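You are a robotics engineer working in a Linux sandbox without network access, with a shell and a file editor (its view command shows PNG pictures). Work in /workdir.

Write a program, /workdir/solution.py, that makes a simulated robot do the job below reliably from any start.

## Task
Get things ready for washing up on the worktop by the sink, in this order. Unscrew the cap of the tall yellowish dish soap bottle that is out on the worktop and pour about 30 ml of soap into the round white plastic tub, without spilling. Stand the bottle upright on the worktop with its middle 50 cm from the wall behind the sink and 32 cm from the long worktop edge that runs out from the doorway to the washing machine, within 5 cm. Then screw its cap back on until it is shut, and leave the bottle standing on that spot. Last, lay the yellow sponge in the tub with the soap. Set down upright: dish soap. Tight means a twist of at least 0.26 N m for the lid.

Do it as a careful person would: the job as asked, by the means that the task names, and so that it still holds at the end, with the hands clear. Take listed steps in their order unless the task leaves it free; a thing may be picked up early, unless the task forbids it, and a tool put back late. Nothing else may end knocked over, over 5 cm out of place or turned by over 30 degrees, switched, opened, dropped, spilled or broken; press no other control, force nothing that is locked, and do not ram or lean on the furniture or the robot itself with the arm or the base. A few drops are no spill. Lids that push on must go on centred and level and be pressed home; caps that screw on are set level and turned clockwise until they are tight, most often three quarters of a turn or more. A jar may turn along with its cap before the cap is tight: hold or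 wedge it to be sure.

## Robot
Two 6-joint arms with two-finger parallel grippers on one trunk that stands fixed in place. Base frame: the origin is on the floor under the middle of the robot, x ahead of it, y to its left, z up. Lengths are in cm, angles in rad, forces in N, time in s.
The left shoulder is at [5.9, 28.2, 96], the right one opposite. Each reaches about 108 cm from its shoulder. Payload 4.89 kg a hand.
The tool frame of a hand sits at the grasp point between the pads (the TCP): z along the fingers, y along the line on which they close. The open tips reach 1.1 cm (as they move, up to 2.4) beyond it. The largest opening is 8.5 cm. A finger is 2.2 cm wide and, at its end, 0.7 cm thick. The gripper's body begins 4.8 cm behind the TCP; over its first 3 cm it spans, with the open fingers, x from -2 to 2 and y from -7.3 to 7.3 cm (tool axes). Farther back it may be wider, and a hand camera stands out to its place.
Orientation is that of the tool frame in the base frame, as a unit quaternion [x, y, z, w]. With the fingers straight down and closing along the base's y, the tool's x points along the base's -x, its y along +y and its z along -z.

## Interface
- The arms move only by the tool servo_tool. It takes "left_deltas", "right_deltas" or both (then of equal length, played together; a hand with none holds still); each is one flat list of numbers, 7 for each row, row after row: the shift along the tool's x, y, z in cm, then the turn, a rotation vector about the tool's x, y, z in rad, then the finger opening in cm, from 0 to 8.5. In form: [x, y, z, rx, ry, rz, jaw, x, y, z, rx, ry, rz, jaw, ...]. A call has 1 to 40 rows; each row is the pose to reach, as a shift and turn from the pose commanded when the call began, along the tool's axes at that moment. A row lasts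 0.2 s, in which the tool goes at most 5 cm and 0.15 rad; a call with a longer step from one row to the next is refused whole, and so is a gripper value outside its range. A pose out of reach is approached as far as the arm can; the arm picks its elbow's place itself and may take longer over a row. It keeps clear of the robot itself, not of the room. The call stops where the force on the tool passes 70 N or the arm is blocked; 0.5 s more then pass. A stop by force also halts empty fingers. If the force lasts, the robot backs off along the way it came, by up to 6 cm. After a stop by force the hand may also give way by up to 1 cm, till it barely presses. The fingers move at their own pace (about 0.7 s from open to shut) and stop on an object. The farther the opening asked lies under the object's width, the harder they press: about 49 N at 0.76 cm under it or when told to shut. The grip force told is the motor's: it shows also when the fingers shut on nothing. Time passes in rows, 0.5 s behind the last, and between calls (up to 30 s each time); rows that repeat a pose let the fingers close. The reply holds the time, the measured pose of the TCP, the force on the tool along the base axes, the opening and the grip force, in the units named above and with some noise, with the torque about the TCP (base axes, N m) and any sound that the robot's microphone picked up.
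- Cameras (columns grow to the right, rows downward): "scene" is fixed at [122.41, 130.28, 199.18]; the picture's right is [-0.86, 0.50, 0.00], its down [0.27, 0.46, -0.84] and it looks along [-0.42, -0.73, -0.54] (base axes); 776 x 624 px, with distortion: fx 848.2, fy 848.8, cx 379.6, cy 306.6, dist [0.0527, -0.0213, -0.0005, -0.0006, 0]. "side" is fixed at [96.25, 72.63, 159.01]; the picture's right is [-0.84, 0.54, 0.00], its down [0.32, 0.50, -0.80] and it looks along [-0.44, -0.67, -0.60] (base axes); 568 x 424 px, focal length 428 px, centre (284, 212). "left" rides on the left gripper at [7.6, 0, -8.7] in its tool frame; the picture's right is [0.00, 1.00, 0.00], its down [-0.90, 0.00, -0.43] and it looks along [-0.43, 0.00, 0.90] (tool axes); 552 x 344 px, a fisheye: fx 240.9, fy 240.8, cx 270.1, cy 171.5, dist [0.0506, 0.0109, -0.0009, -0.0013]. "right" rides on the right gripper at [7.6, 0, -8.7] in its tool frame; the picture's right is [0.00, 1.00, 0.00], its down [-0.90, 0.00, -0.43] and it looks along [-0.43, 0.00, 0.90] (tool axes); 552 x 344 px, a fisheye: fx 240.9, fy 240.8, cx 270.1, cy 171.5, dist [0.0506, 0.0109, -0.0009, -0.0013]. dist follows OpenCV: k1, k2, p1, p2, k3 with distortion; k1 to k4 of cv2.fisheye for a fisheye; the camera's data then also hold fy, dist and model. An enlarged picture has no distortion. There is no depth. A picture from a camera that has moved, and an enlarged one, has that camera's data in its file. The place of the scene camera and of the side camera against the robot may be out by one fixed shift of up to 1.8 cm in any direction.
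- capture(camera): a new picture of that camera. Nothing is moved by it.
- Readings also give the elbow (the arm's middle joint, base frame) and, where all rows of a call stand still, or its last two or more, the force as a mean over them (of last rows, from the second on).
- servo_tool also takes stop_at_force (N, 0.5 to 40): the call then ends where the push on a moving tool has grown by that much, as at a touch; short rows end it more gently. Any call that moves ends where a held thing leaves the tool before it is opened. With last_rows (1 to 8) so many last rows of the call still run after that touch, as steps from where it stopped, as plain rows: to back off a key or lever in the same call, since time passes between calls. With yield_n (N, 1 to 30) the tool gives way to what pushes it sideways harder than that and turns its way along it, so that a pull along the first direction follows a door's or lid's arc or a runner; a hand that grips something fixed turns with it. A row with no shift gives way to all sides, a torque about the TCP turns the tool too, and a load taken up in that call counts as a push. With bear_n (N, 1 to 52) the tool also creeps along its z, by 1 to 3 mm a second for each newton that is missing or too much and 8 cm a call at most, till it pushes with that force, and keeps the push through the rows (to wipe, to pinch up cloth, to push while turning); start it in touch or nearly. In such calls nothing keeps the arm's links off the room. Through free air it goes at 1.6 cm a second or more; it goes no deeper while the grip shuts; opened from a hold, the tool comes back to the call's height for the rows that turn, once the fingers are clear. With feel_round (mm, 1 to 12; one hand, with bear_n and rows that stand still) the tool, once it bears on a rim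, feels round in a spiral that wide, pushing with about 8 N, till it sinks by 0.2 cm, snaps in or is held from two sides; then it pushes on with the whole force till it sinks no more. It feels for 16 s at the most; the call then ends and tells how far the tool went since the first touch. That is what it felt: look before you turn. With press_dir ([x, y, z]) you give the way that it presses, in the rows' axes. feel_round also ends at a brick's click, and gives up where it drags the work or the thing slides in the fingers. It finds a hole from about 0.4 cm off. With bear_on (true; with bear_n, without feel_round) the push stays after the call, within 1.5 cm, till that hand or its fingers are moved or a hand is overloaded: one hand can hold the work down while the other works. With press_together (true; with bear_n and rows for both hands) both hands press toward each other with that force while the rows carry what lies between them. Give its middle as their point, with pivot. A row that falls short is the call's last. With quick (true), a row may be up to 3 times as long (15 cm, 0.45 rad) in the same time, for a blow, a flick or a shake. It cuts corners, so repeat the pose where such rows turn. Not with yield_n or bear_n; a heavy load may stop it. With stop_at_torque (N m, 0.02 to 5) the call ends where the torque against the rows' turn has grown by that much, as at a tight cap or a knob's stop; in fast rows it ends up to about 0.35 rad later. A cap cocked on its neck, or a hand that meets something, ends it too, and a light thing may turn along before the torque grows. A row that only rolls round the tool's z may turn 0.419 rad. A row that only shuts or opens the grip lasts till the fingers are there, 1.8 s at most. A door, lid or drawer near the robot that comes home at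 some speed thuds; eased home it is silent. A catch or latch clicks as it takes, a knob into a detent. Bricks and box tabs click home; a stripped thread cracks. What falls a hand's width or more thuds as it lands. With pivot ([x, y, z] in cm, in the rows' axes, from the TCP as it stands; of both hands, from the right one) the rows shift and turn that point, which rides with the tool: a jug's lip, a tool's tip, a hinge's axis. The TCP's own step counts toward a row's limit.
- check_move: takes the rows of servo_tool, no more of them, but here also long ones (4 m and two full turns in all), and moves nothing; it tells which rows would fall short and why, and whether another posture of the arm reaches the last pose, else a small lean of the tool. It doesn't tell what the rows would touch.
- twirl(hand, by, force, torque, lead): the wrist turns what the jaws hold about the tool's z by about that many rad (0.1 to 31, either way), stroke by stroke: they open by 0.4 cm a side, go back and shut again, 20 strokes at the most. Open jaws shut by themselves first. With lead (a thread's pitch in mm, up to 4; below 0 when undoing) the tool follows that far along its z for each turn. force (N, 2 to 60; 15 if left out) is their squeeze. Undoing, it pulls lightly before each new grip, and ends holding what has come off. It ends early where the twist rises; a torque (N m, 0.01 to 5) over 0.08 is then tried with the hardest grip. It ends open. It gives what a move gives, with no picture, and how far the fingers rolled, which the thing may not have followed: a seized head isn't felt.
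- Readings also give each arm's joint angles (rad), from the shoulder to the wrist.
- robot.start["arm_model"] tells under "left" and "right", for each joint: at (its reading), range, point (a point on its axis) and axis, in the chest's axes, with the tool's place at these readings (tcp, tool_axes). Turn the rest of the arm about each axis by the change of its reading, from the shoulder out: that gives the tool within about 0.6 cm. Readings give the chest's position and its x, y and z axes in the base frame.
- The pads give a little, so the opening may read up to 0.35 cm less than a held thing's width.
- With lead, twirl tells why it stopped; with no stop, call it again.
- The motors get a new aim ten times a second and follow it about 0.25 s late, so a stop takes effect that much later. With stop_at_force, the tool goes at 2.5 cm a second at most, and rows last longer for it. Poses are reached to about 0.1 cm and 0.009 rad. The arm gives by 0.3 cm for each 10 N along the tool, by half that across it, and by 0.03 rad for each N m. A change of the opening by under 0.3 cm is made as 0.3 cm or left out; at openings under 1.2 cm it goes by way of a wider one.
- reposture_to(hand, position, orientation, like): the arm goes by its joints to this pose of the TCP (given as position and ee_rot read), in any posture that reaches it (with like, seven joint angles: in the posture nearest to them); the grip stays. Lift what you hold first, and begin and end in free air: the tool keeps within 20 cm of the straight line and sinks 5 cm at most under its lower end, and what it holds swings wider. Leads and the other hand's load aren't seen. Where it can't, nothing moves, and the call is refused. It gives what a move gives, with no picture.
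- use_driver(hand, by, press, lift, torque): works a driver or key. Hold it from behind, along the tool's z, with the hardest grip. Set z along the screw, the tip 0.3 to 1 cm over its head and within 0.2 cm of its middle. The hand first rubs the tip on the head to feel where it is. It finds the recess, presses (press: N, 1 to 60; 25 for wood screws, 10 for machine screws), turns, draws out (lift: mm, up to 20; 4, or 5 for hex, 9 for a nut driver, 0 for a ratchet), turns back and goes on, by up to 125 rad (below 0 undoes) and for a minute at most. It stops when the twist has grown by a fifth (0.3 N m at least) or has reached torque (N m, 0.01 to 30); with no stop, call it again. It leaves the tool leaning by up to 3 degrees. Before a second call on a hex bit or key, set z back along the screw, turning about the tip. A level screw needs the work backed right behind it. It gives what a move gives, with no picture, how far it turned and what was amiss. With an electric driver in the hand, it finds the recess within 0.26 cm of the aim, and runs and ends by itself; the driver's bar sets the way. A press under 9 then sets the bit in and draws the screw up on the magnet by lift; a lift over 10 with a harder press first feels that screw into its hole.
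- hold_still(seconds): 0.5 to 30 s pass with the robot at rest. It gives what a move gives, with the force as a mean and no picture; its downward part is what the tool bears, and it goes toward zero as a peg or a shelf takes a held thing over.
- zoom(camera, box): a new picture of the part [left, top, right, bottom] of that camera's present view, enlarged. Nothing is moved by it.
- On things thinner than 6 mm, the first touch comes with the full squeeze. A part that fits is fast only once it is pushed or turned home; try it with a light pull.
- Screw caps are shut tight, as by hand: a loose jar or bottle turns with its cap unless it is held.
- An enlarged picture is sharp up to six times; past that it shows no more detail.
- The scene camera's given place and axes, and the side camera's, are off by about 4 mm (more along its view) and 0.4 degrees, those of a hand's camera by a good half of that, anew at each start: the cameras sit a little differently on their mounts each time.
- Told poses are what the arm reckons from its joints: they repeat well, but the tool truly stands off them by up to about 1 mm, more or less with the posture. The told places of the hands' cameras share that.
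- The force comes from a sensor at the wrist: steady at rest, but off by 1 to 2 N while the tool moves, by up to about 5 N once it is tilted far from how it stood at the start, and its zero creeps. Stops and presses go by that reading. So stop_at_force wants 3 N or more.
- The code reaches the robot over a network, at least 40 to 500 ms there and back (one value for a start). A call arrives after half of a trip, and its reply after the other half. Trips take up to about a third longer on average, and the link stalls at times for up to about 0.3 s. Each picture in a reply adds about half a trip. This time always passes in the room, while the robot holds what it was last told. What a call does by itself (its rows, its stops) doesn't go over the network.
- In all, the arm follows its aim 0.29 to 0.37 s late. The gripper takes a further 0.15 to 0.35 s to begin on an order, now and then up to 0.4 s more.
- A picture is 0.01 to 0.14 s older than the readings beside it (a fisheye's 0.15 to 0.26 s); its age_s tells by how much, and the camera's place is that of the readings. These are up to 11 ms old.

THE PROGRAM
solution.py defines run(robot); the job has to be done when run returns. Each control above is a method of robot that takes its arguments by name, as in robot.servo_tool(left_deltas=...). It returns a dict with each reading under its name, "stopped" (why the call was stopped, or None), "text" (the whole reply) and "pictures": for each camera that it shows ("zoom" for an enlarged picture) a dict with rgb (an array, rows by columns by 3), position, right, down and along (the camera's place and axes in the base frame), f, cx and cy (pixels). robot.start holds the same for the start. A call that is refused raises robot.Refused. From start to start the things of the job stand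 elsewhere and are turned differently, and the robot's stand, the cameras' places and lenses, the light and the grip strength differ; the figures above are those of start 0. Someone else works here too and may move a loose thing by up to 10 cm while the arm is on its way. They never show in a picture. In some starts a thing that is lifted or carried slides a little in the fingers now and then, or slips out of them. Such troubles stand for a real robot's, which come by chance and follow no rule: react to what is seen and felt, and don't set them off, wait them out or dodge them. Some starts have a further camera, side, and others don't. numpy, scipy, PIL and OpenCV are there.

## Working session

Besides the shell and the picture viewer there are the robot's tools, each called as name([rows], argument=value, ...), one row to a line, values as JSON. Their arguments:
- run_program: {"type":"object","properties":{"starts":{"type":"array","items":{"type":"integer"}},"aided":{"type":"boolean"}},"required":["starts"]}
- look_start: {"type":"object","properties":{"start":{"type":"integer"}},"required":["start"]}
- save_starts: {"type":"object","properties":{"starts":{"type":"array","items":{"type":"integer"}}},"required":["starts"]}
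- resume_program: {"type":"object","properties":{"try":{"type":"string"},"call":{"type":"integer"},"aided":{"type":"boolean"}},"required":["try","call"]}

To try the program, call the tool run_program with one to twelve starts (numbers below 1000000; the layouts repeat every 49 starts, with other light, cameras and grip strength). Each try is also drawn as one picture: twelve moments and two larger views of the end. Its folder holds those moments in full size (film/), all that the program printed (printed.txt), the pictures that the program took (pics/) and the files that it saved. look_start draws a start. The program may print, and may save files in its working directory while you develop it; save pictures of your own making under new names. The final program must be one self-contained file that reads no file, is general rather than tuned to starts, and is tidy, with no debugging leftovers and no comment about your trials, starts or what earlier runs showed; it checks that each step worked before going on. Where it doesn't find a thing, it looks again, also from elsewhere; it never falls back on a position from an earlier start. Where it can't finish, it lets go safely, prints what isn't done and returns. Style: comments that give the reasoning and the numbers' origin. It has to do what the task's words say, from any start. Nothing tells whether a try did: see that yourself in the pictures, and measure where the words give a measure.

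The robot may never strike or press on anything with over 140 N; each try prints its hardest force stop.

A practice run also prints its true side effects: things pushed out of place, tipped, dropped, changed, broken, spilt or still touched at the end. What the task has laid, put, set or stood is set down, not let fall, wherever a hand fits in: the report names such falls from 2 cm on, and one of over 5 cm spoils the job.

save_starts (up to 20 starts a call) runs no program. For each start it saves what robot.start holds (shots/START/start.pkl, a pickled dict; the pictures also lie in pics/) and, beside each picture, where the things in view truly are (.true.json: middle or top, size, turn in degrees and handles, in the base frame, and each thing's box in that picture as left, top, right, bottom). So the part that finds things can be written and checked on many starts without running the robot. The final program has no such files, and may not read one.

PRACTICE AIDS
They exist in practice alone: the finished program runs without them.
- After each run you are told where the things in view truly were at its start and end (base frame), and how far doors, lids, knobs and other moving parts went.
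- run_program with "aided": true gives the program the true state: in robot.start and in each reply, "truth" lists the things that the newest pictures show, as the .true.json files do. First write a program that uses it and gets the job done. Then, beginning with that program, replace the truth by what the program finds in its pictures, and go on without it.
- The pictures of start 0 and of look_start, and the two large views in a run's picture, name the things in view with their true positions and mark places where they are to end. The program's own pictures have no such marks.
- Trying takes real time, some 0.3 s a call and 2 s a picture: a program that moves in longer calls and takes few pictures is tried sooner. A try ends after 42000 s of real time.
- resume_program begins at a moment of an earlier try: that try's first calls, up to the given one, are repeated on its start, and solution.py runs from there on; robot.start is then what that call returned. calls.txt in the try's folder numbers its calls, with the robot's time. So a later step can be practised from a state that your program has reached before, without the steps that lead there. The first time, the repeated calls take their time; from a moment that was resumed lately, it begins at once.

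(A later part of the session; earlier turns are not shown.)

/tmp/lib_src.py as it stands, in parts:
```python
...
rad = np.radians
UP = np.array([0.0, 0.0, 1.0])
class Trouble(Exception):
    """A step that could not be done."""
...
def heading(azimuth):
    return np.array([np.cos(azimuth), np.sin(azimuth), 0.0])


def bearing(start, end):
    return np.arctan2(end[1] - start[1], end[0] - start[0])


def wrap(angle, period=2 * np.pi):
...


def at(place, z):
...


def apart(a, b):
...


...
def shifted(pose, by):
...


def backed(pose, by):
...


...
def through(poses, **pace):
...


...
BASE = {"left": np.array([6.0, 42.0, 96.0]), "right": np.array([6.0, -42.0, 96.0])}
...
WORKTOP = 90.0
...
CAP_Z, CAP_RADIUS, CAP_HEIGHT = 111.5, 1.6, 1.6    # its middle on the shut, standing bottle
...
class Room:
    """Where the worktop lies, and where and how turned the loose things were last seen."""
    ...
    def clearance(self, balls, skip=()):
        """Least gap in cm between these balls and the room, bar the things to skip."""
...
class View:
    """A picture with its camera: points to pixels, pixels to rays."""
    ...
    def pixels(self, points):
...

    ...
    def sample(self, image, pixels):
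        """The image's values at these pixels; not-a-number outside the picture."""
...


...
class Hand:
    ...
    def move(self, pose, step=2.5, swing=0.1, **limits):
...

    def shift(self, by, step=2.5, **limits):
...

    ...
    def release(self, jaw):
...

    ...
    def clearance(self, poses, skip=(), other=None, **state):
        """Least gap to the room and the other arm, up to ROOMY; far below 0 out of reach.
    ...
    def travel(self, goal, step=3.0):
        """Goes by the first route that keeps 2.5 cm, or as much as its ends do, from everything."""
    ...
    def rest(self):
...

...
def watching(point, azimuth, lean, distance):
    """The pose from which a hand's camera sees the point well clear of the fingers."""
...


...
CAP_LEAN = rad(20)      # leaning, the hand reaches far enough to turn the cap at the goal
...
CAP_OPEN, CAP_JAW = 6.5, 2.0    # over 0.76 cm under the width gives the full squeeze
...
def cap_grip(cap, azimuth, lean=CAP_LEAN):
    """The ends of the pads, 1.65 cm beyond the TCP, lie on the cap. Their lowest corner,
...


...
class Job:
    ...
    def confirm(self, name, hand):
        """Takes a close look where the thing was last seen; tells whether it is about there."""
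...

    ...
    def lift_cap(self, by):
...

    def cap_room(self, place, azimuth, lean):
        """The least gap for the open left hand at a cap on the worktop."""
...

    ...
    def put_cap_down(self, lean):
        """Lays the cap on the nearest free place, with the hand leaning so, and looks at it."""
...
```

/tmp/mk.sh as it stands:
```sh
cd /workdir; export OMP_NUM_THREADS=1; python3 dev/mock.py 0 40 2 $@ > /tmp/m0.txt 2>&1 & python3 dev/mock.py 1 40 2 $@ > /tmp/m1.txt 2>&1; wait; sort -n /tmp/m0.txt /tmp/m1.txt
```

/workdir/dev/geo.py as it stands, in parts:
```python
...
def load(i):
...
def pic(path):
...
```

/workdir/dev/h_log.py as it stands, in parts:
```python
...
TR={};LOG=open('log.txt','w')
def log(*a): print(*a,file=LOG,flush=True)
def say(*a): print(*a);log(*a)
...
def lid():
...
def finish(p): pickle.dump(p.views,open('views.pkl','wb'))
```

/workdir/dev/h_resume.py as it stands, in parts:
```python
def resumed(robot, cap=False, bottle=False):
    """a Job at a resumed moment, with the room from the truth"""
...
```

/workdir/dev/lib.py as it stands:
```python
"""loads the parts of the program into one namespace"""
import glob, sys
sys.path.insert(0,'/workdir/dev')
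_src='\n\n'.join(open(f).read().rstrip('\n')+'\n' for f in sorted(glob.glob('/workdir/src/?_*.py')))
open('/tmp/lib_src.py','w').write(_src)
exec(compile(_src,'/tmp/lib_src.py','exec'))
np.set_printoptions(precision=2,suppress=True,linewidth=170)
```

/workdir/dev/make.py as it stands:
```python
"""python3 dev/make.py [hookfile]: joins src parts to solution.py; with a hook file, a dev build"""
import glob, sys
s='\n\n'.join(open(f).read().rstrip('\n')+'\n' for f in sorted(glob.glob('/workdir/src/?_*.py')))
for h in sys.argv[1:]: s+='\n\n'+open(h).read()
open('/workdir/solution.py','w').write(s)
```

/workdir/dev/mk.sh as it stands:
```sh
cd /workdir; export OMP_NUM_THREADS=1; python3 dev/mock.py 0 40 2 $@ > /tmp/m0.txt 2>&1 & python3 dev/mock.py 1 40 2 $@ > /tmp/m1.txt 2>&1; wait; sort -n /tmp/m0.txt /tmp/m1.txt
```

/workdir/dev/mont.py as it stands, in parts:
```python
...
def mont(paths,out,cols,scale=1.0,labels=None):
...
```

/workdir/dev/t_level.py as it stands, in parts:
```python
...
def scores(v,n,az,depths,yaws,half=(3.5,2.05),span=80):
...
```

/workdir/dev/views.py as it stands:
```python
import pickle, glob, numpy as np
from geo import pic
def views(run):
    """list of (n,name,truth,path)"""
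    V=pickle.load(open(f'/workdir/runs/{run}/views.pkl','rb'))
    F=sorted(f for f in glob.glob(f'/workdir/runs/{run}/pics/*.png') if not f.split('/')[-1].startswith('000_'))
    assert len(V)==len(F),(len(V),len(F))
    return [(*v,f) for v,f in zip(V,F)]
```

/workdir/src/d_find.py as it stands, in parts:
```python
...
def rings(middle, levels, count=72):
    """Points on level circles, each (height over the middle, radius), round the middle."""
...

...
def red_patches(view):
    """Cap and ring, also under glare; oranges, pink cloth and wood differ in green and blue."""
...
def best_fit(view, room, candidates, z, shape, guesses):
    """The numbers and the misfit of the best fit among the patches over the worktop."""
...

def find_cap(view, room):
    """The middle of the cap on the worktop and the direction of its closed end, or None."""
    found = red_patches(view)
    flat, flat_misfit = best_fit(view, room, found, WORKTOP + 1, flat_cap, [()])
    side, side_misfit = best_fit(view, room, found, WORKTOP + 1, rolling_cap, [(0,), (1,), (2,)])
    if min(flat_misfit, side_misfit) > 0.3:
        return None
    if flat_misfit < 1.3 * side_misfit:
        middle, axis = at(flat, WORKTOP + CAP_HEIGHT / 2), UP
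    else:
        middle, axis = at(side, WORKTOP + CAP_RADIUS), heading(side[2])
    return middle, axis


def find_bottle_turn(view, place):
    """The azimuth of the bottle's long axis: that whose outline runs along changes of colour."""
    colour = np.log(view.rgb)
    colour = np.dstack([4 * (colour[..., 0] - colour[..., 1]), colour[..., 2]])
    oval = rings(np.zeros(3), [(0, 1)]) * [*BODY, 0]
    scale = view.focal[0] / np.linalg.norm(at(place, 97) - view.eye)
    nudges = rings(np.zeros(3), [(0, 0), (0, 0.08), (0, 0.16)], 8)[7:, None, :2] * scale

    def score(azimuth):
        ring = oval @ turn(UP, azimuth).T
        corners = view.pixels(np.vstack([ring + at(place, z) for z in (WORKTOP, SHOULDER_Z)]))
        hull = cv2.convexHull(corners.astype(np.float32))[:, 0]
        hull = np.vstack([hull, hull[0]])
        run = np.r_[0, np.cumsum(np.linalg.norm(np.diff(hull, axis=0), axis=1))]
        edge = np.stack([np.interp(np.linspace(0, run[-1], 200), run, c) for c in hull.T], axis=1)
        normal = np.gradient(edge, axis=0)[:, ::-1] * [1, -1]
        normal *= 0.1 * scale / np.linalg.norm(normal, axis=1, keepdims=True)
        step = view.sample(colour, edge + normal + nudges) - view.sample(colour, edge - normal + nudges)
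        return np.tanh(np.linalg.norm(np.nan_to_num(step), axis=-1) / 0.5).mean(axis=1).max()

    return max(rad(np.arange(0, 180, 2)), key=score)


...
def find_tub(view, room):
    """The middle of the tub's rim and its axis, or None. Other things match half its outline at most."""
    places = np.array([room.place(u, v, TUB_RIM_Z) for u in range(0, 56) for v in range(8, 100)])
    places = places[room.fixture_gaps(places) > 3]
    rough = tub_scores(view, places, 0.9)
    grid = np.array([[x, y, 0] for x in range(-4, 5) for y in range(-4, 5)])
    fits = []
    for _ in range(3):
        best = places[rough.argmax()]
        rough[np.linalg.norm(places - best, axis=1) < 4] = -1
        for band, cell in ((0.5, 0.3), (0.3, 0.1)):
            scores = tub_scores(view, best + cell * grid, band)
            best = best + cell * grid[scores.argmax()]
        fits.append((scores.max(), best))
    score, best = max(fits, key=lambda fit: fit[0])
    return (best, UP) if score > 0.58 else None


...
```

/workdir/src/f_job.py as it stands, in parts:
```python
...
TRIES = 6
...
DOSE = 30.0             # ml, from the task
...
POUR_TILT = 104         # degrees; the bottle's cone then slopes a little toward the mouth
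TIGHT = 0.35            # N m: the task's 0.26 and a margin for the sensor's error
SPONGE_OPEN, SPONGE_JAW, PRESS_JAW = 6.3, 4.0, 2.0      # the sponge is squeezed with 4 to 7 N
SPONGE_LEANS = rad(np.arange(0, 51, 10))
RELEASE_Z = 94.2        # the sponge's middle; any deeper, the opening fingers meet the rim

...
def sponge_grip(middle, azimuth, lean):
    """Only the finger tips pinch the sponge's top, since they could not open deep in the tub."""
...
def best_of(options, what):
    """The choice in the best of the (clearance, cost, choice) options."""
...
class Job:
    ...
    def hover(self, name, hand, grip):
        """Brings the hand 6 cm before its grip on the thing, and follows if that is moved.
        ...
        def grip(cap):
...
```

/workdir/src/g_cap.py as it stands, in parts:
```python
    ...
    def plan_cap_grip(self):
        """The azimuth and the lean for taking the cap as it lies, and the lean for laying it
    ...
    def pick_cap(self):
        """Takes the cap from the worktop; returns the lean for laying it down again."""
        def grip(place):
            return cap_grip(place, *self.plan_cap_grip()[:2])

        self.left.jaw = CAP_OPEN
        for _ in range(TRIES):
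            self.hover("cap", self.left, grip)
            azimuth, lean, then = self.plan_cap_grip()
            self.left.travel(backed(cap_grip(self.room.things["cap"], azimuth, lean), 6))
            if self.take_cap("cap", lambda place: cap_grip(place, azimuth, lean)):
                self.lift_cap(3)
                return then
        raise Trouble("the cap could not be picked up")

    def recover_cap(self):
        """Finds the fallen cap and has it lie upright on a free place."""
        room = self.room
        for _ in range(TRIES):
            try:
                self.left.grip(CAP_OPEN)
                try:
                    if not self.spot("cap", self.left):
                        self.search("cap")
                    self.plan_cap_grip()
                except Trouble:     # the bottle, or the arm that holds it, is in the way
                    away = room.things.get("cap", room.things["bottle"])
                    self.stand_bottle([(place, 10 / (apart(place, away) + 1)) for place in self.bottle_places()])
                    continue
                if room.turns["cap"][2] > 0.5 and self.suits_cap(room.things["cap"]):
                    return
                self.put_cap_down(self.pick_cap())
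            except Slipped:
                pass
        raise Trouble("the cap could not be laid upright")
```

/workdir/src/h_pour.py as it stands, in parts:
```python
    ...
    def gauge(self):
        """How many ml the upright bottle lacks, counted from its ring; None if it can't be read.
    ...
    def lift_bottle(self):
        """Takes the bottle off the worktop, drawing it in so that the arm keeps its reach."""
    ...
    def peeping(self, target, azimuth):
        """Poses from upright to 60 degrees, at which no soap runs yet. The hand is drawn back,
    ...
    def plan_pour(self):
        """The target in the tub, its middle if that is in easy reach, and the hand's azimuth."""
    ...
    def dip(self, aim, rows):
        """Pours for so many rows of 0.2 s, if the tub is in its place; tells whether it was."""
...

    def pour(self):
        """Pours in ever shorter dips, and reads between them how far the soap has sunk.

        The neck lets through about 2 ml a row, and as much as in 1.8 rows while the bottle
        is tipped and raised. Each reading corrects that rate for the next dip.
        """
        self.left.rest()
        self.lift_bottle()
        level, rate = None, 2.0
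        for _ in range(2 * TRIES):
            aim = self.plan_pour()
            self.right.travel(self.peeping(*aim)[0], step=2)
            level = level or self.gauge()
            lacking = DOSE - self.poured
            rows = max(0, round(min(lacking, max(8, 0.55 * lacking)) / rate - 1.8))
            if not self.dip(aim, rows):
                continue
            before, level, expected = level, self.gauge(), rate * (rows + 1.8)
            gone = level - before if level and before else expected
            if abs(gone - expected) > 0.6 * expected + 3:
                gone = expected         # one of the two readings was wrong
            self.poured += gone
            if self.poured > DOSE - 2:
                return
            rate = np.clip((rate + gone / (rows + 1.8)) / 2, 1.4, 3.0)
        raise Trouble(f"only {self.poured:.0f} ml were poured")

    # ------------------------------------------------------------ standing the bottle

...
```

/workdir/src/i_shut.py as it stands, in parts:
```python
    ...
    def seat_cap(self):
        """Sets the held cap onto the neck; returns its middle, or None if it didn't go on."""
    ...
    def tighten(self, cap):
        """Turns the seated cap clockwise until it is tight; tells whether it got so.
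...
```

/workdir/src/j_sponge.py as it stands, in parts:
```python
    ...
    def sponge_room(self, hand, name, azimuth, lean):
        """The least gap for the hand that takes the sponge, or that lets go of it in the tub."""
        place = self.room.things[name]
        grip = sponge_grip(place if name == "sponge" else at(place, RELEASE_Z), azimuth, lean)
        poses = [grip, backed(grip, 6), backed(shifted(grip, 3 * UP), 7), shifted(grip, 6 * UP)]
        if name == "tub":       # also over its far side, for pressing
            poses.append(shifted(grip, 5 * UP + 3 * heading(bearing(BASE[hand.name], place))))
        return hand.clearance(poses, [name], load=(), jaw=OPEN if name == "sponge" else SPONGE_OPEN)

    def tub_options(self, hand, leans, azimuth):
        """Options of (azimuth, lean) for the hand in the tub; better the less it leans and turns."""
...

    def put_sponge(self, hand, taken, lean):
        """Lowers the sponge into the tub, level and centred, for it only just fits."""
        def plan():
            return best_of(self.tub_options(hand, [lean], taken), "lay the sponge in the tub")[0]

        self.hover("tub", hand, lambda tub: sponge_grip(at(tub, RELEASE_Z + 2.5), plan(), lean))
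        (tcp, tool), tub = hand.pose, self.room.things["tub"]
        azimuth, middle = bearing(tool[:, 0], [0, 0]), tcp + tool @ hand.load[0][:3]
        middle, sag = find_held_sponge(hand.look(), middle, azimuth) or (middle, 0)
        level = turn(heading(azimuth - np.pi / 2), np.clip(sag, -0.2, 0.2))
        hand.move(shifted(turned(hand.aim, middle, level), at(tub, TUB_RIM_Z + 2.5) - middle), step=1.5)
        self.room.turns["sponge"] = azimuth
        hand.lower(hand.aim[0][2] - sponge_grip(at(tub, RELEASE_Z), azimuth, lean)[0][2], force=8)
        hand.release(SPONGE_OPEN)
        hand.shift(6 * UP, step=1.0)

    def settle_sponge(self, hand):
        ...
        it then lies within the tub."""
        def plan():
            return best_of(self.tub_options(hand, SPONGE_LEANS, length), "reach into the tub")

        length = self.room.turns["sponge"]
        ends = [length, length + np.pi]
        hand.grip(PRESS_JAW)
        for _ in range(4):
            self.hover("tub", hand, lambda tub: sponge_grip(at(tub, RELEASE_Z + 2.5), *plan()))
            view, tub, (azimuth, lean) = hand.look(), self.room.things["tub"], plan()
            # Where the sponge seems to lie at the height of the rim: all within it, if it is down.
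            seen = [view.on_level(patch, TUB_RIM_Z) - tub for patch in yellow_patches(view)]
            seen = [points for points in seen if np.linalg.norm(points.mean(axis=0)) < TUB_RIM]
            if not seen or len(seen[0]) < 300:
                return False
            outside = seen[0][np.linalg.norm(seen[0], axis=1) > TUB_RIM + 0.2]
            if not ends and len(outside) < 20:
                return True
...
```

```bash
cd /workdir && python3 - <<'E'
p='src/h_pour.py';s=open(p).read()
old=s[s.index("    def pour(self):"):s.index("    # ------------------------------------------------------------ standing the bottle")]
new='''    def pour(self):
        """Pours in short dips, and reads between them how far the soap has sunk in all.

        Soap that clings to the bottle's wall makes the level read too low by up to 8 ml, so
        a reading counts only as far as the neck can have let that much through.
        """
        self.left.rest()
        self.lift_bottle()
        empty_at_first = None
        for _ in range(2 * TRIES):
            aim = self.plan_pour()
            self.right.travel(self.peeping(*aim)[0], step=2)
            if not (empty_at_first or self.poured):
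                empty_at_first = self.gauge()
            rows = max(1, round(min(DOSE - self.poured, 0.6 * DOSE) / FLOW - LEAD_ROWS))
            if not self.dip(aim, rows):
                continue
            empty, expected = self.gauge(), FLOW * (rows + LEAD_ROWS)
            gone = empty - empty_at_first - self.poured if empty and empty_at_first else expected
            self.poured += np.clip(gone, 0.4 * expected, expected + 1.5)
            if self.poured > DOSE - 2.8:        # the shortest dip would overshoot by more
                return
        raise Trouble(f"only {self.poured:.0f} ml were poured")

'''
s=s.replace(old,new);open(p,'w').write(s)
p='src/f_job.py';s=open(p).read()
s=s.replace('''TIGHT = 0.35''','''FLOW = 2.0              # ml that the neck lets through in a row of 0.2 s, at that tilt
LEAD_ROWS = 1.8         # tipping and raising the bottle pour as much as so many rows
TIGHT = 0.35''')
s=s.replace("RELEASE_Z = 94.2        # the sponge's middle; any deeper, the opening fingers meet the rim","RELEASE_Z = 94.7        # the sponge's middle where its corners come to rest on the tub's wall")
open(p,'w').write(s)

p='src/j_sponge.py';s=open(p).read()
s=s.replace('''backed(shifted(grip, 3 * UP), 7), shifted(grip, 6 * UP)]
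        if name == "tub":       # also over its far side, for pressing
            poses.append(shifted(grip, 5 * UP + 3 * heading(bearing(BASE[hand.name], place))))
''','''shifted(grip, 6 * UP)]
        if name == "tub":       # also high up for a look, and over its far side for pressing
            poses += [shifted(grip, 9 * UP), shifted(grip, 5 * UP + 3 * heading(bearing(BASE[hand.name], place)))]
''')
s=s.replace('''        self.hover("tub", hand, lambda tub: sponge_grip(at(tub, RELEASE_Z + 2.5), plan(), lean))
''','''        self.hover_over_tub(hand, plan)
''')
s=s.replace('''            return best_of(self.tub_options(hand, [lean], taken), "lay the sponge in the tub")[0]
''','''            return best_of(self.tub_options(hand, [lean], taken), "lay the sponge in the tub")
''')
s=s.replace('''            self.hover("tub", hand, lambda tub: sponge_grip(at(tub, RELEASE_Z + 2.5), *plan()))
''','''            self.hover_over_tub(hand, plan)
''')
s=s.replace('''    def put_sponge(self''','''    def hover_over_tub(self, hand, plan):
        """Brings the hand straight over the tub, where its camera sees past fingers and sponge."""
        self.hover("tub", hand, lambda tub: backed(sponge_grip(at(tub, RELEASE_Z + 9), *plan()), -6))

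    def put_sponge(self''')
s=s.replace('''        hand.release(SPONGE_OPEN)
        hand.shift(6 * UP, step=1.0)
''','''        # The rim leaves the fingers little room, and a finger that brushes the sponge rolls it.
        hand.release(SPONGE_OPEN)
        hand.shift(0.7 * UP, step=0.4)
        hand.grip(SPONGE_OPEN + 0.8)
        hand.shift(5 * UP, step=1.0)
''')
open(p,'w').write(s)
p='src/f_job.py';s=open(p).read()
s=s.replace("SPONGE_OPEN, SPONGE_JAW, PRESS_JAW = 6.3,","SPONGE_OPEN, SPONGE_JAW, PRESS_JAW = 6.7,")
open(p,'w').write(s)
p='src/d_find.py';s=open(p).read()
s=s.replace('''    """The middle of the tub's rim and its axis, or None. Other things match half its outline at most."""
''','''    """The middle of the tub's rim and its axis, or None.

    Other things match half its outline at most. Where the tub was last seen, less will do,
    since the hand and its load may hide the rest.
    """
''')
s=s.replace('''        fits.append((scores.max(), best))
''','''        known = "tub" in room.things and apart(best, room.things["tub"]) < 1.5
        fits.append((scores.max() + 0.15 * known, best))
''')
open(p,'w').write(s)
E
bash dev/mk.sh | grep -E "Trouble|Error"
```

```text
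(no output)
```

```bash
cd /workdir && grep -n "put_cap_down ->\|unscrew ->" runs/019_start{26,15}/log.txt; cat > dev/x_tumble.py <<'E'
def run(robot):
    P,j=resumed(robot);left=j.left;room=j.room
    def shots(tag):
        P.capture(camera='left');l=TR['lid'];say(tag,l)
        place=room.things['cap']=np.array(l['centre'])
        tw=bearing(BASE['left'],place)
        poses=[backed(cap_grip(place,tw+rad(a),rad(le)),6) for a,le in((0,20),(60,20),(-60,20),(120,0),(-120,0),(170,-20),(0,-30),(30,35))]+[watching(place,tw,rad(22),50)]
        for pose in poses:
            if left.clearance([pose])>1:
                try: left.travel(pose)
                except Trouble: continue
                room.things['cap']=place;j.confirm('cap',left)
        room.things['cap']=place
    def tumble(grips):
        place=room.things['cap']
        az,lean,then=best_of([(j.cap_room(place,a,rad(l)),.3*abs(wrap(a-bearing(BASE['left'],place))),(a,rad(l),rad(t))) for a,l,t in grips],'x')
        left.travel(backed(cap_grip(place,az,lean),6));left.move(cap_grip(place,az,lean),step=1,stop_at_force=10)
        say('w',left.grip(CAP_JAW));j.lift_cap(3);j.put_cap_down(then);log('az',az,lean,then,'now',left.pose[1][:,1]);lid()
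        return np.cross(left.pose[1][:,1],UP)
    try:
        left.jaw=CAP_OPEN
        shots('up')
        h=tumble([(a,35,-50) for a in rad(np.arange(-180,180,15))]);log('closed',h)
        shots('side')
        az=bearing([0,0],h)
        h=tumble([(az,35,-45),(az+np.pi,-40,40)])
        shots('down')
    finally: finish(P)
E
python3 dev/make.py dev/h_log.py dev/h_resume.py dev/x_tumble.py
```

```text
runs/019_start26/log.txt:69:#49 108s put_cap_down -> None
runs/019_start26/log.txt:70:#49 108s unscrew -> None
runs/019_start15/log.txt:69:#49 112s put_cap_down -> None
runs/019_start15/log.txt:70:#49 112s unscrew -> None
```

resume_program(try="019_start26", call=49, aided=true)

```text
start 26: the program ran to its end; ended at 351 s after 77 calls; force stops 0; side effects: dish soap is still touched; picture: runs/021_start26/film.png
truly, at the start (base frame, cm): dish soap middle [58.3, 27.0, 101.0], turned -99.0 degrees; food tub middle [71.6, 5.1, 93.5], turned -2.0 degrees; sink side worktop top [79.0, 1.0, 90.0], turned 180.0 degrees; sponge middle [70.0, -28.5, 93.0]; lid middle [58.3, 27.0, 111.5], turned -99.0 degrees
truly, at the end (base frame, cm): 
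truly, parts that move: coffee mill drawer slides from 0 (shut) to 75 (open) mm: -0 at the start, -0 to -0 on the way, -0 at the end; coffee mill crank turns from 0 (shut) to 360 (open) degrees: -0 at the start, -0 to -0 on the way, -0 at the end; citrus press lever turns from 0 (shut) to 76 (open) degrees: -0 at the start, -0 to -0 on the way, -0 at the end
up {'name': 'lid', 'centre': [70.6, 39.1, 90.8], 'size': [3.2, 3.2, 1.6], 'yaw': 158.0, 'tilt': 0, 'foot_top_z': [90.0, 91.6]}
w 3.11
side {'name': 'lid', 'centre': [71.0, 39.5, 91.6], 'size': [3.2, 3.2, 1.6], 'yaw': 28.0, 'tilt': 90, 'foot_top_z': [89.6, 93.5]}
w 3.17
down {'name': 'lid', 'centre': [71.0, 39.0, 91.2], 'size': [3.2, 3.2, 1.6], 'yaw': -48.0, 'tilt': 169, 'foot_top_z': [90.1, 92.3]}
```

resume_program(try="019_start15", call=49, aided=true)

```text
start 15: the program ran to its end; ended at 297 s after 68 calls; force stops 0; side effects: dish soap is still touched; picture: runs/022_start15/film.png
truly, at the start (base frame, cm): dish soap middle [51.1, 41.5, 101.0], turned 54.0 degrees; food tub middle [77.2, -9.4, 93.5], turned 178.0 degrees; sink side worktop top [69.0, 1.0, 90.0], turned 180.0 degrees; sponge middle [60.0, -28.5, 93.0]; lid middle [51.1, 41.5, 111.5], turned 54.0 degrees; cleaning cloth middle [58.5, -26.9, 90.7], its own corners [[68.4, -15.7, 90.4], [66.1, -21.3, 90.8], [56.7, -37.4, 90.2], [66.9, -36.3, 90.3]], 60% lying open
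truly, at the end (base frame, cm): dish soap middle [51.2, 41.3, 101.0], turned 54.0 degrees; food tub middle [77.2, -9.4, 93.5], turned 178.0 degrees; sink side worktop top [69.0, 1.0, 90.0], turned 180.0 degrees; sponge middle [60.0, -28.5, 93.0]; lid middle [53.0, 54.9, 90.8], turned -79.0 degrees; water glass middle [76.0, 48.5, 94.8], turned 180.0 degrees; coffee mill crank middle [85.0, 53.2, 109.4], turned to -0.0 degrees (shut 0.0, open 360.0); coffee mill drawer middle [83.0, 59.0, 93.0], slid to -0.0 (shut 0.0, open 7.5); coffee mill middle [85.0, 59.0, 98.9], turned -90.0 degrees
truly, parts that move: coffee mill crank turns from 0 (shut) to 360 (open) degrees: -0 at the start, -0 to -0 on the way, -0 at the end; coffee mill drawer slides from 0 (shut) to 75 (open) mm: -0 at the start, -0 to -0 on the way, -0 at the end; bread grater crank turns from 0 (shut) to 360 (open) degrees: -0 at the start, -0 to -0 on the way, -0 at the end
up {'name': 'lid', 'centre': [52.6, 59.0, 90.8], 'size': [3.2, 3.2, 1.6], 'yaw': -36.0, 'tilt': 0, 'foot_top_z': [90.0, 91.6]}
w 3.11
side {'name': 'lid', 'centre': [53.3, 58.2, 91.6], 'size': [3.2, 3.2, 1.6], 'yaw': -40.0, 'tilt': 90, 'foot_top_z': [89.5, 93.7]}
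w 3.11
down {'name': 'lid', 'centre': [53.0, 54.9, 90.8], 'size': [3.2, 3.2, 1.6], 'yaw': -79.0, 'tilt': 180, 'foot_top_z': [90.0, 91.6]}
```

```bash
cd /workdir && cat > /tmp/v.py <<'E'
import sys; sys.path.insert(0,'/workdir/dev')
from views import views; from mont import mont
Z=[(r,v) for r in('021_start26','022_start15') for v in views(r) if v[1]=='zoom']
mont([v[3] for r,v in Z],'/tmp/m.png',10,0.3,[f"{r[:3]} #{v[0]} t{v[2]['lid']['tilt']}" for r,v in Z])
E
python3 /tmp/v.py; grep -h "note cap\|closed\|lid \[" runs/021*/log.txt runs/022*/log.txt | cut -c1-140
```

```text
   #6 note cap err [-0.07  0.27  0.  ] [70.53 39.37 90.8 ] [0. 0. 1.]
   #8 note cap err [0.16 0.11 0.  ] [70.76 39.21 90.8 ] [0. 0. 1.]
   #11 note cap err [-0.29 -0.05  0.  ] [70.31 39.05 90.8 ] [0. 0. 1.]
   #14 note cap err [ 0.14 -0.1   0.  ] [70.74 39.   90.8 ] [0. 0. 1.]
   #17 note cap err [-0.11 -0.19  0.  ] [70.49 38.91 90.8 ] [0. 0. 1.]
   #20 note cap err [-0.03  0.26  0.  ] [70.57 39.36 90.8 ] [0. 0. 1.]
   #22 note cap err [-0.1   0.29  0.  ] [70.5  39.39 90.8 ] [0. 0. 1.]
   #31 note cap err [0.13 0.09 0.  ] [71.13 39.59 91.6 ] [ 0.46 -0.89  0.  ]
   lid [71.0, 39.5, 91.6] 28.0 90 bottle [58.3, 27.0, 101.0] -99.0 0
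closed [ 0.46 -0.89  0.  ]
   #34 note cap err [-0.14  0.3   0.  ] [70.86 39.8  91.6 ] [-0.45  0.89  0.  ]
   #36 note cap err [0.14 0.11 0.  ] [71.14 39.61 91.6 ] [ 0.46 -0.89  0.  ]
   #38 note cap err [-0.28 -0.14  0.  ] [70.72 39.36 91.6 ] [ 0.46 -0.89  0.  ]
   #41 note cap err [ 0.1  -0.08  0.  ] [71.1  39.42 91.6 ] [-0.46  0.89  0.  ]
   #44 note cap err [-0.14 -0.23  0.  ] [70.86 39.27 91.6 ] [ 0.45 -0.89  0.  ]
   #47 note cap err [-0.03  0.23  0.  ] [70.97 39.73 91.6 ] [ 0.46 -0.89  0.  ]
   #49 note cap err [-0.16  0.25  0.  ] [70.84 39.75 91.6 ] [ 0.45 -0.89  0.  ]
   #58 note cap err [ 0.15 -0.06 -0.4 ] [71.15 38.94 90.8 ] [0. 0. 1.]
   lid [71.0, 39.0, 91.2] -48.0 169 bottle [58.3, 27.0, 101.0] -99.0 0
   #61 note cap err [-0.04  0.04 -0.4 ] [70.96 39.04 90.8 ] [0. 0. 1.]
   #63 note cap err [ 0.21 -0.15 -0.4 ] [71.21 38.85 90.8 ] [0. 0. 1.]
   #66 note cap err [-0.27 -0.27 -0.4 ] [70.73 38.73 90.8 ] [0. 0. 1.]
   #69 note cap err [ 0.15 -0.34 -0.4 ] [71.15 38.66 90.8 ] [0. 0. 1.]
   #72 note cap err [-0.1  -0.41 -0.4 ] [70.9  38.59 90.8 ] [0. 0. 1.]
   #75 note cap err [-0.02  0.06 -0.4 ] [70.98 39.06 90.8 ] [0. 0. 1.]
   #77 note cap err [-0.07  0.07 -0.4 ] [70.93 39.07 90.8 ] [0. 0. 1.]
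   #6 note cap err [ 0.12 -0.05  0.  ] [52.72 58.95 90.8 ] [0. 0. 1.]
   #8 note cap err [ 0.01 -0.2   0.  ] [52.61 58.8  90.8 ] [0. 0. 1.]
   #10 note cap err [-0.08  0.17  0.  ] [52.52 59.17 90.8 ] [0. 0. 1.]
   #13 note cap err [-0.19 -0.11  0.  ] [52.41 58.89 90.8 ] [0. 0. 1.]
   #15 note cap err [ 0.11 -0.08  0.  ] [52.71 58.92 90.8 ] [0. 0. 1.]
   #17 note cap err [0.18 0.11 0.  ] [52.78 59.11 90.8 ] [0. 0. 1.]
   #19 note cap err [ 0.1 -0.1  0. ] [52.7 58.9 90.8] [0. 0. 1.]
   #28 note cap err [0.13 0.1  0.  ] [53.43 58.3  91.6 ] [0.64 0.77 0.  ]
   lid [53.3, 58.2, 91.6] -40.0 90 bottle [51.2, 41.3, 101.0] 54.0 1
closed [ 0.64  0.76 -0.  ]
   #31 note cap err [0.14 0.02 0.  ] [53.44 58.22 91.6 ] [0.64 0.77 0.  ]
   #33 note cap err [-0.05 -0.16  0.  ] [53.25 58.04 91.6 ] [0.64 0.77 0.  ]
   #35 note cap err [-0.12  0.23  0.  ] [53.18 58.43 91.6 ] [0.65 0.76 0.  ]
   #38 note cap err [-0.25 -0.08  0.  ] [53.05 58.12 91.6 ] [0.64 0.76 0.  ]
   #40 note cap err [ 0.09 -0.04  0.  ] [53.39 58.16 91.6 ] [0.64 0.76 0.  ]
   #42 note cap err [0.1 0.1 0. ] [53.4 58.3 91.6] [0.64 0.77 0.  ]
   #44 note cap err [ 0.06 -0.03  0.  ] [53.36 58.17 91.6 ] [0.64 0.77 0.  ]
   #53 note cap err [0.05 0.04 0.  ] [53.05 54.94 90.8 ] [0. 0. 1.]
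   lid [53.0, 54.9, 90.8] -79.0 180 bottle [51.2, 41.3, 101.0] 54.0 1
   #56 note cap err [ 0.16 -0.1   0.  ] [53.16 54.8  90.8 ] [0. 0. 1.]
   #58 note cap err [-0.   -0.32  0.  ] [53.   54.58 90.8 ] [0. 0. 1.]
   #61 note cap err [-0.12  0.17  0.  ] [52.88 55.07 90.8 ] [0. 0. 1.]
   #64 note cap err [-0.28 -0.19  0.  ] [52.72 54.71 90.8 ] [0. 0. 1.]
   #66 note cap err [ 0.06 -0.13  0.  ] [53.06 54.77 90.8 ] [0. 0. 1.]
   #68 note cap err [ 0.04 -0.14  0.  ] [53.04 54.76 90.8 ] [0. 0. 1.]Traceback (most recent call last):
  File "/tmp/v.py", line 3, in <module>
    Z=[(r,v) for r in('021_start26','022_start15') for v in views(r) if v[1]=='zoom']
                                                            ~~~~~^^^
  File "/workdir/dev/views.py", line 7, in views
    assert len(V)==len(F),(len(V),len(F))
           ^^^^^^^^^^^^^^
AssertionError: (29, 30)
```

View /tmp/m.png

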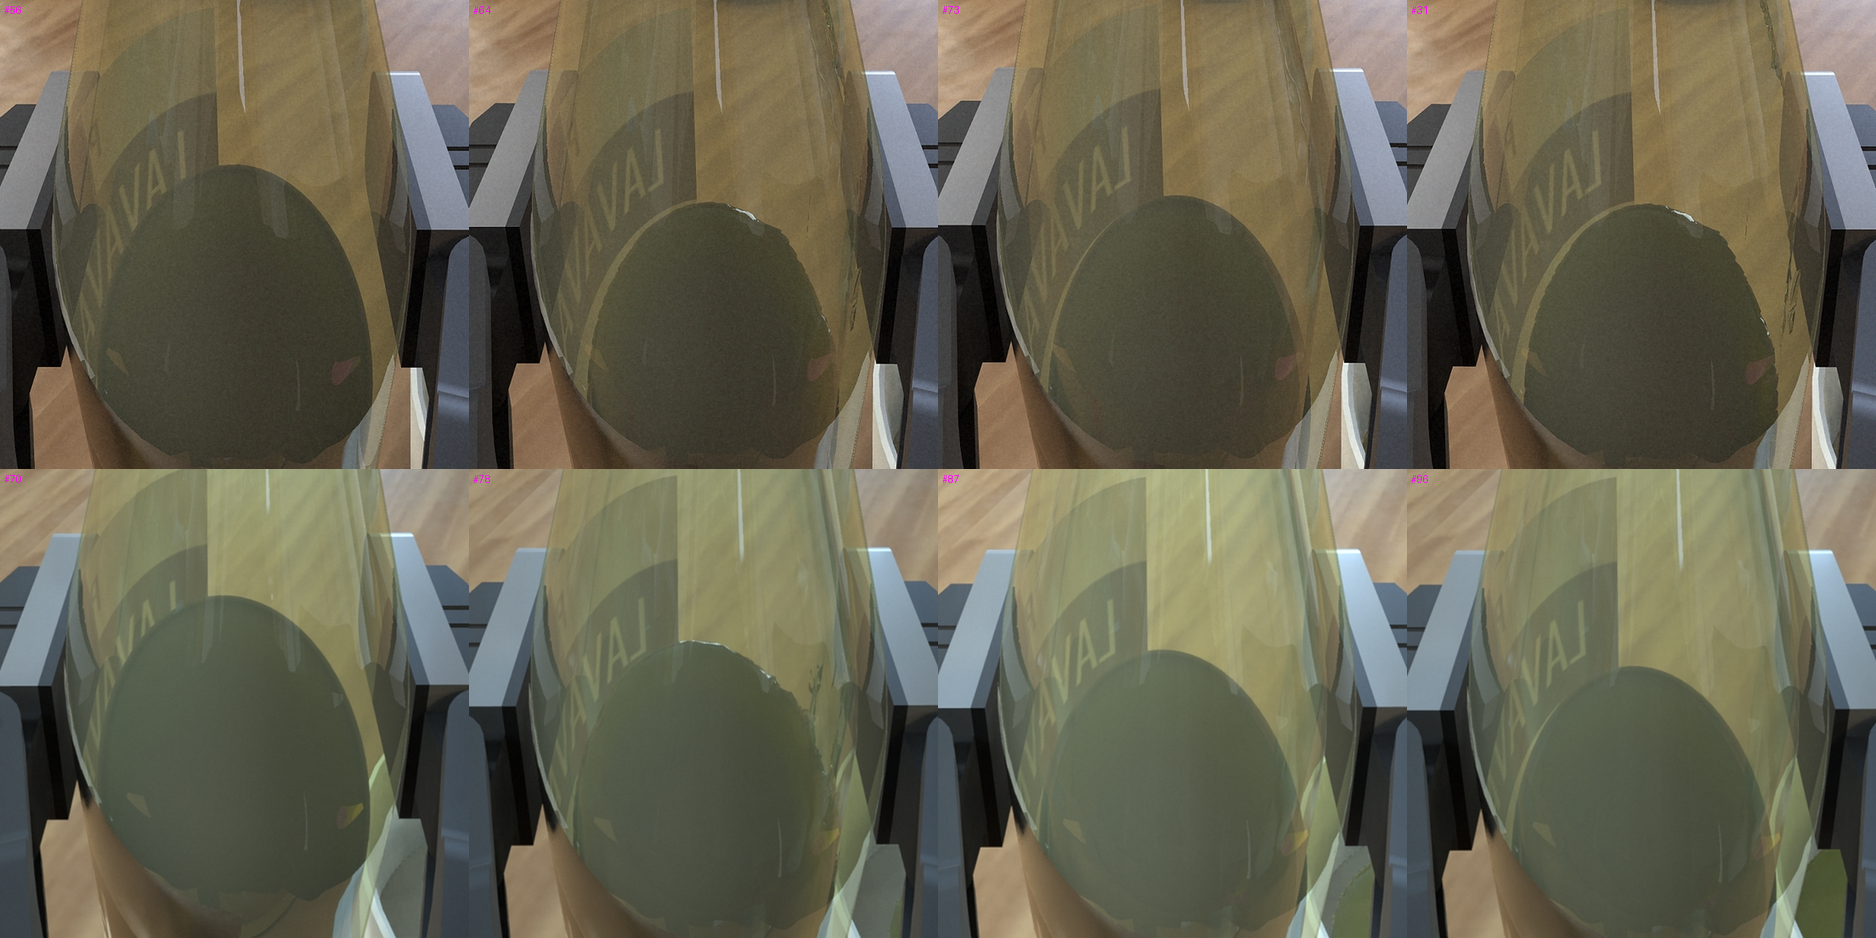

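```bash
cd /workdir && ls runs/021_start26/pics | head -8; python3 - <<'E'
p='dev/views.py';s=open(p).read()
s=s.replace("    assert len(V)==len(F)","    if len(F)-len(V) in (1,2): F=F[len(F)-len(V):]\n    assert len(V)==len(F)");open(p,'w').write(s)
E
python3 /tmp/v.py
```

```text
066_zoom.json
066_zoom.png
067_scene.json
067_scene.png
068_left.json
068_left.png
069_right.json
069_right.png
```

View /tmp/m.png

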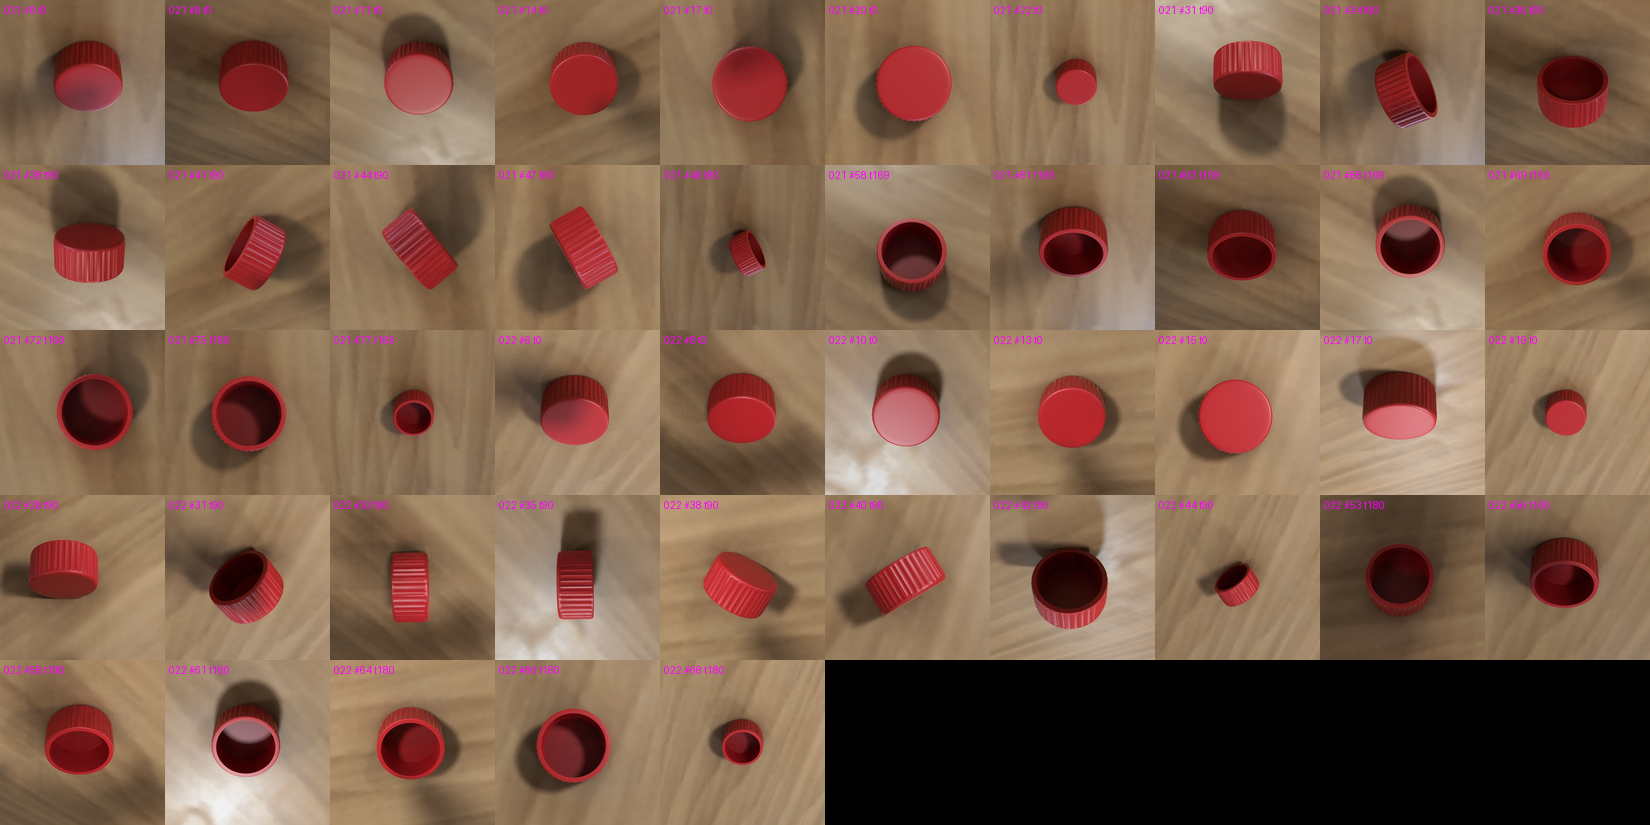

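```bash
cd /workdir && python3 - <<'E'
p='src/d_find.py';s=open(p).read()
old=s[s.index("def find_cap(view, room):"):s.index("def find_bottle_turn")]
new='''def hollowness(view, middle, axis):
    """How much darker the cap's end is inside than on its brim: 0 for the closed end."""
    ahead = Rotation.align_vectors([axis], [UP])[0].as_matrix()
    inside, *brim = (view.sample(view.rgb[..., 0], view.pixels(
        middle + rings(np.zeros(3), [(CAP_HEIGHT / 2, radius)]) @ ahead.T)) for radius in (1.1, 1.38, 1.48))
    return 1 - np.nanmedian(inside / np.maximum(*brim))


def find_cap(view, room):
    """The middle of the cap on the worktop and the direction of its closed end, or None."""
    found = red_patches(view)
    flat, flat_misfit = best_fit(view, room, found, WORKTOP + 1, flat_cap, [()])
    side, side_misfit = best_fit(view, room, found, WORKTOP + 1, rolling_cap, [(0,), (1,), (2,)])
    if min(flat_misfit, side_misfit) > 0.3:
        return None
    if flat_misfit < 1.3 * side_misfit:
        middle, axis = at(flat, WORKTOP + CAP_HEIGHT / 2), UP
    else:
        middle, axis = at(side, WORKTOP + CAP_RADIUS), heading(side[2])
    facing = axis @ (view.eye - middle) / np.linalg.norm(view.eye - middle)
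    if abs(facing) < 0.3:       # neither end shows, so what was seen before stands
        return middle, axis if axis @ room.turns.get("cap", UP) >= 0 else -axis
    axis = axis * np.sign(facing)
    return middle, -axis if hollowness(view, middle, axis) > 0.2 else axis


'''
s=s.replace(old,new);open(p,'w').write(s)
E
cat > dev/t_hollow.py <<'E'
import sys; sys.path.insert(0,'/workdir/dev')
from lib import *; import lib
from views import views; from geo import pic
import re,glob,os,geo
H=lib.hollowness;last=[None]
def h(*a): last[0]=H(*a);return last[0]
lib.hollowness=h
for d in sorted(glob.glob('/workdir/runs/*')):
    run=os.path.basename(d)
    if not any(run.startswith(a) for a in sys.argv[1:]): continue
    o=geo.load(int(run.split('start')[1])%49)[2];room=Room(o,0)
    ns={int(x) for x in re.findall(r'#(\d+) note cap',open(d+'/log.txt').read())};out=[]
    for n,name,tr,f in views(run):
        if n in ns:
            last[0]=None;r=find_cap(View(pic(f)),room)
            out.append(f"#{n}{name[0]} t{tr.get('lid',{}).get('tilt')} "+('NF' if r is None else f"{'-' if last[0] is None else round(float(last[0]),2)} {'U' if r[1][2]>.5 else 'D' if r[1][2]<-.5 else np.round(r[1][:2],1)}"))
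    print(run,' | '.join(out))
E
python3 dev/t_hollow.py 015 019 021 022
```

```text
015_start0 #66z t0 0.01 U | #100z t0 0.01 U | #103z t0 0.05 U
015_start18 #49z t0 0.04 U | #83z t0 0.05 U | #86z t0 0.03 U
015_start2 #63z t0 0.02 U | #97z t0 0.0 U | #100z t0 0.03 U
015_start26 #49z t0 0.03 U | #83z t0 0.02 U | #86z t0 0.06 U | #109z t0 0.01 U | #111z t0 -0.0 U | #114z t0 0.03 U | #137z t0 0.02 U | #139z t0 0.02 U | #142z t0 0.03 U | #165z t0 0.01 U | #167z t0 0.01 U | #170z t0 0.03 U | #193z t0 0.02 U | #195z t0 0.0 U | #198z t0 0.02 U | #221z t0 0.03 U | #223z t0 -0.01 U | #226z t0 0.02 U | #261z t0 0.01 U
015_start6 #49z t0 -0.01 U | #83z t0 0.01 U | #86z t0 0.03 U | #92c t0 -0.07 U | #93z t0 -0.0 U | #95z t0 0.01 U | #98z t0 0.04 U
015_start9 #52z t0 0.02 U | #86z t0 0.03 U | #89z t0 0.06 U
019_start1 #63z t0 0.09 U | #106z t0 0.07 U | #109z t0 0.05 U
019_start11 #67z t0 0.03 U | #119z t0 0.03 U | #122z t0 0.08 U
019_start15 #49z t0 0.03 U | #92z t0 0.02 U | #95z t0 0.0 U
019_start23 #63z t0 0.02 U | #106z t0 0.0 U | #109z t0 0.04 U
019_start24 #67z t0 0.07 U | #110z t0 0.05 U | #113z t0 0.04 U
019_start26 #49z t0 0.02 U | #83z t0 0.02 U | #86z t0 0.08 U
019_start31 #63z t0 0.06 U | #106z t0 0.04 U | #109z t0 0.19 U
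019_start51 #63z t0 0.01 U | #115z t0 -0.0 U | #118z t0 0.02 U
021_start26 #6z t0 0.02 U | #8z t0 0.0 U | #11z t0 -0.01 U | #14z t0 0.01 U | #17z t0 0.02 U | #20z t0 0.0 U | #22z t0 0.01 U | #31z t90 0.02 [ 0.5 -0.9] | #34z t90 0.22 [ 0.5 -0.9] | #36z t90 0.44 [ 0.5 -0.9] | #38z t90 0.02 [ 0.5 -0.9] | #41z t90 - [-0.5  0.9] | #44z t90 - [ 0.5 -0.9] | #47z t90 - [ 0.5 -0.9] | #49z t90 - [ 0.5 -0.9] | #58z t169 0.71 D | #61z t169 0.59 D | #63z t169 0.5 D | #66z t169 0.71 D | #69z t169 0.46 D | #72z t169 0.68 D | #75z t169 0.69 D | #77z t169 0.49 D
022_start15 #6z t0 0.01 U | #8z t0 -0.02 U | #10z t0 -0.02 U | #13z t0 -0.01 U | #15z t0 -0.01 U | #17z t0 -0.01 U | #19z t0 -0.0 U | #28z t90 0.06 [0.6 0.8] | #31z t90 0.57 [0.6 0.8] | #33z t90 - [0.6 0.8] | #35z t90 - [0.6 0.8] | #38z t90 0.02 [0.6 0.8] | #40z t90 - [0.6 0.8] | #42z t90 0.55 [0.6 0.8] | #44z t90 0.57 [0.6 0.8] | #53z t180 0.55 D | #56z t180 0.47 D | #58z t180 0.4 D | #61z t180 0.69 D | #64z t180 0.4 D | #66z t180 0.66 D | #68z t180 0.48 D
```

```bash
cd /workdir && cat > /tmp/v.py <<'E'
import sys; sys.path.insert(0,'/workdir/dev')
from views import views; from mont import mont
Z=[(r,v) for r,ns in(('019_start31',(106,109)),('019_start1',(63,)),('021_start26',(34,))) for v in views(r) if v[0] in ns]
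mont([v[3] for r,v in Z],'/tmp/m.png',4,0.6,[f"{r} #{v[0]}" for r,v in Z])
E
python3 /tmp/v.py
```

```text
(no output)
```

View /tmp/m.png

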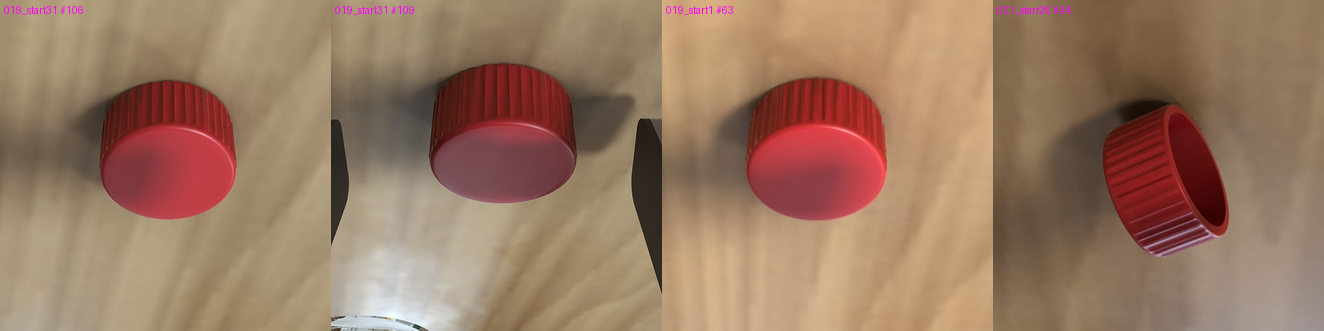

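```bash
cd /workdir && python3 - <<'E'
p='src/d_find.py';s=open(p).read()
s=s.replace("if abs(facing) < 0.3:       # neither end shows, so what was seen before stands","if abs(facing) < 0.45:      # neither end shows well, so what was seen before stands")
s=s.replace("hollowness(view, middle, axis) > 0.2","hollowness(view, middle, axis) > 0.3")
s=s.replace('"""How much darker the cap\'s end is inside than on its brim: 0 for the closed end."""','"""How much darker an end of the cap is inside than on its brim: the open one by 0.4 or\n    more, the closed one by 0.2 at most, under a shadow."""')
open(p,'w').write(s)
p='src/g_cap.py';s=open(p).read()
s=s.replace('''        """Takes the cap from the worktop; returns the lean for laying it down again."""
''','''        """Takes the cap from the worktop; returns whether it lay upright, and the lean for
        laying it down again."""
''')
s=s.replace('''            azimuth, lean, then = self.plan_cap_grip()
''','''            upright, (azimuth, lean, then) = self.room.turns["cap"][2] > 0.5, self.plan_cap_grip()
''')
s=s.replace("                return then\n","                return upright, then\n")
s=s.replace("self.put_cap_down(self.pick_cap())","self.put_cap_down(self.pick_cap()[1])")
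open(p,'w').write(s)
p='src/i_shut.py';s=open(p).read()
s=s.replace('''                self.pick_cap()
                cap = self.seat_cap()
                if cap is not None and self.tighten(cap):
                    break
                self.put_cap_down(CAP_LEAN)     # for a fresh grip
''','''                upright, lean = self.pick_cap()
                cap = self.seat_cap() if upright else None
                if cap is not None and self.tighten(cap):
                    break
                self.put_cap_down(lean)         # for a fresh grip
''')
open(p,'w').write(s)
E
cat > dev/x_recover.py <<'E'
def run(robot):
    P,j=resumed(robot)
    j.left.jaw=CAP_OPEN
    j.room.things.pop('cap',None)
    try:
        j.recover_cap();lid()
    finally: finish(P)
E
python3 dev/make.py dev/h_log.py dev/h_resume.py dev/x_recover.py; tail -2 runs/021_start26/calls.txt runs/022_start15/calls.txt 2>/dev/null || for r in 021_start26 022_start15; do tail -n 2 runs/$r/calls.txt; done
```

```text
125 350.5 s servo_tool
126 350.7 s zoom
116 296.7 s servo_tool
117 296.9 s zoom
```

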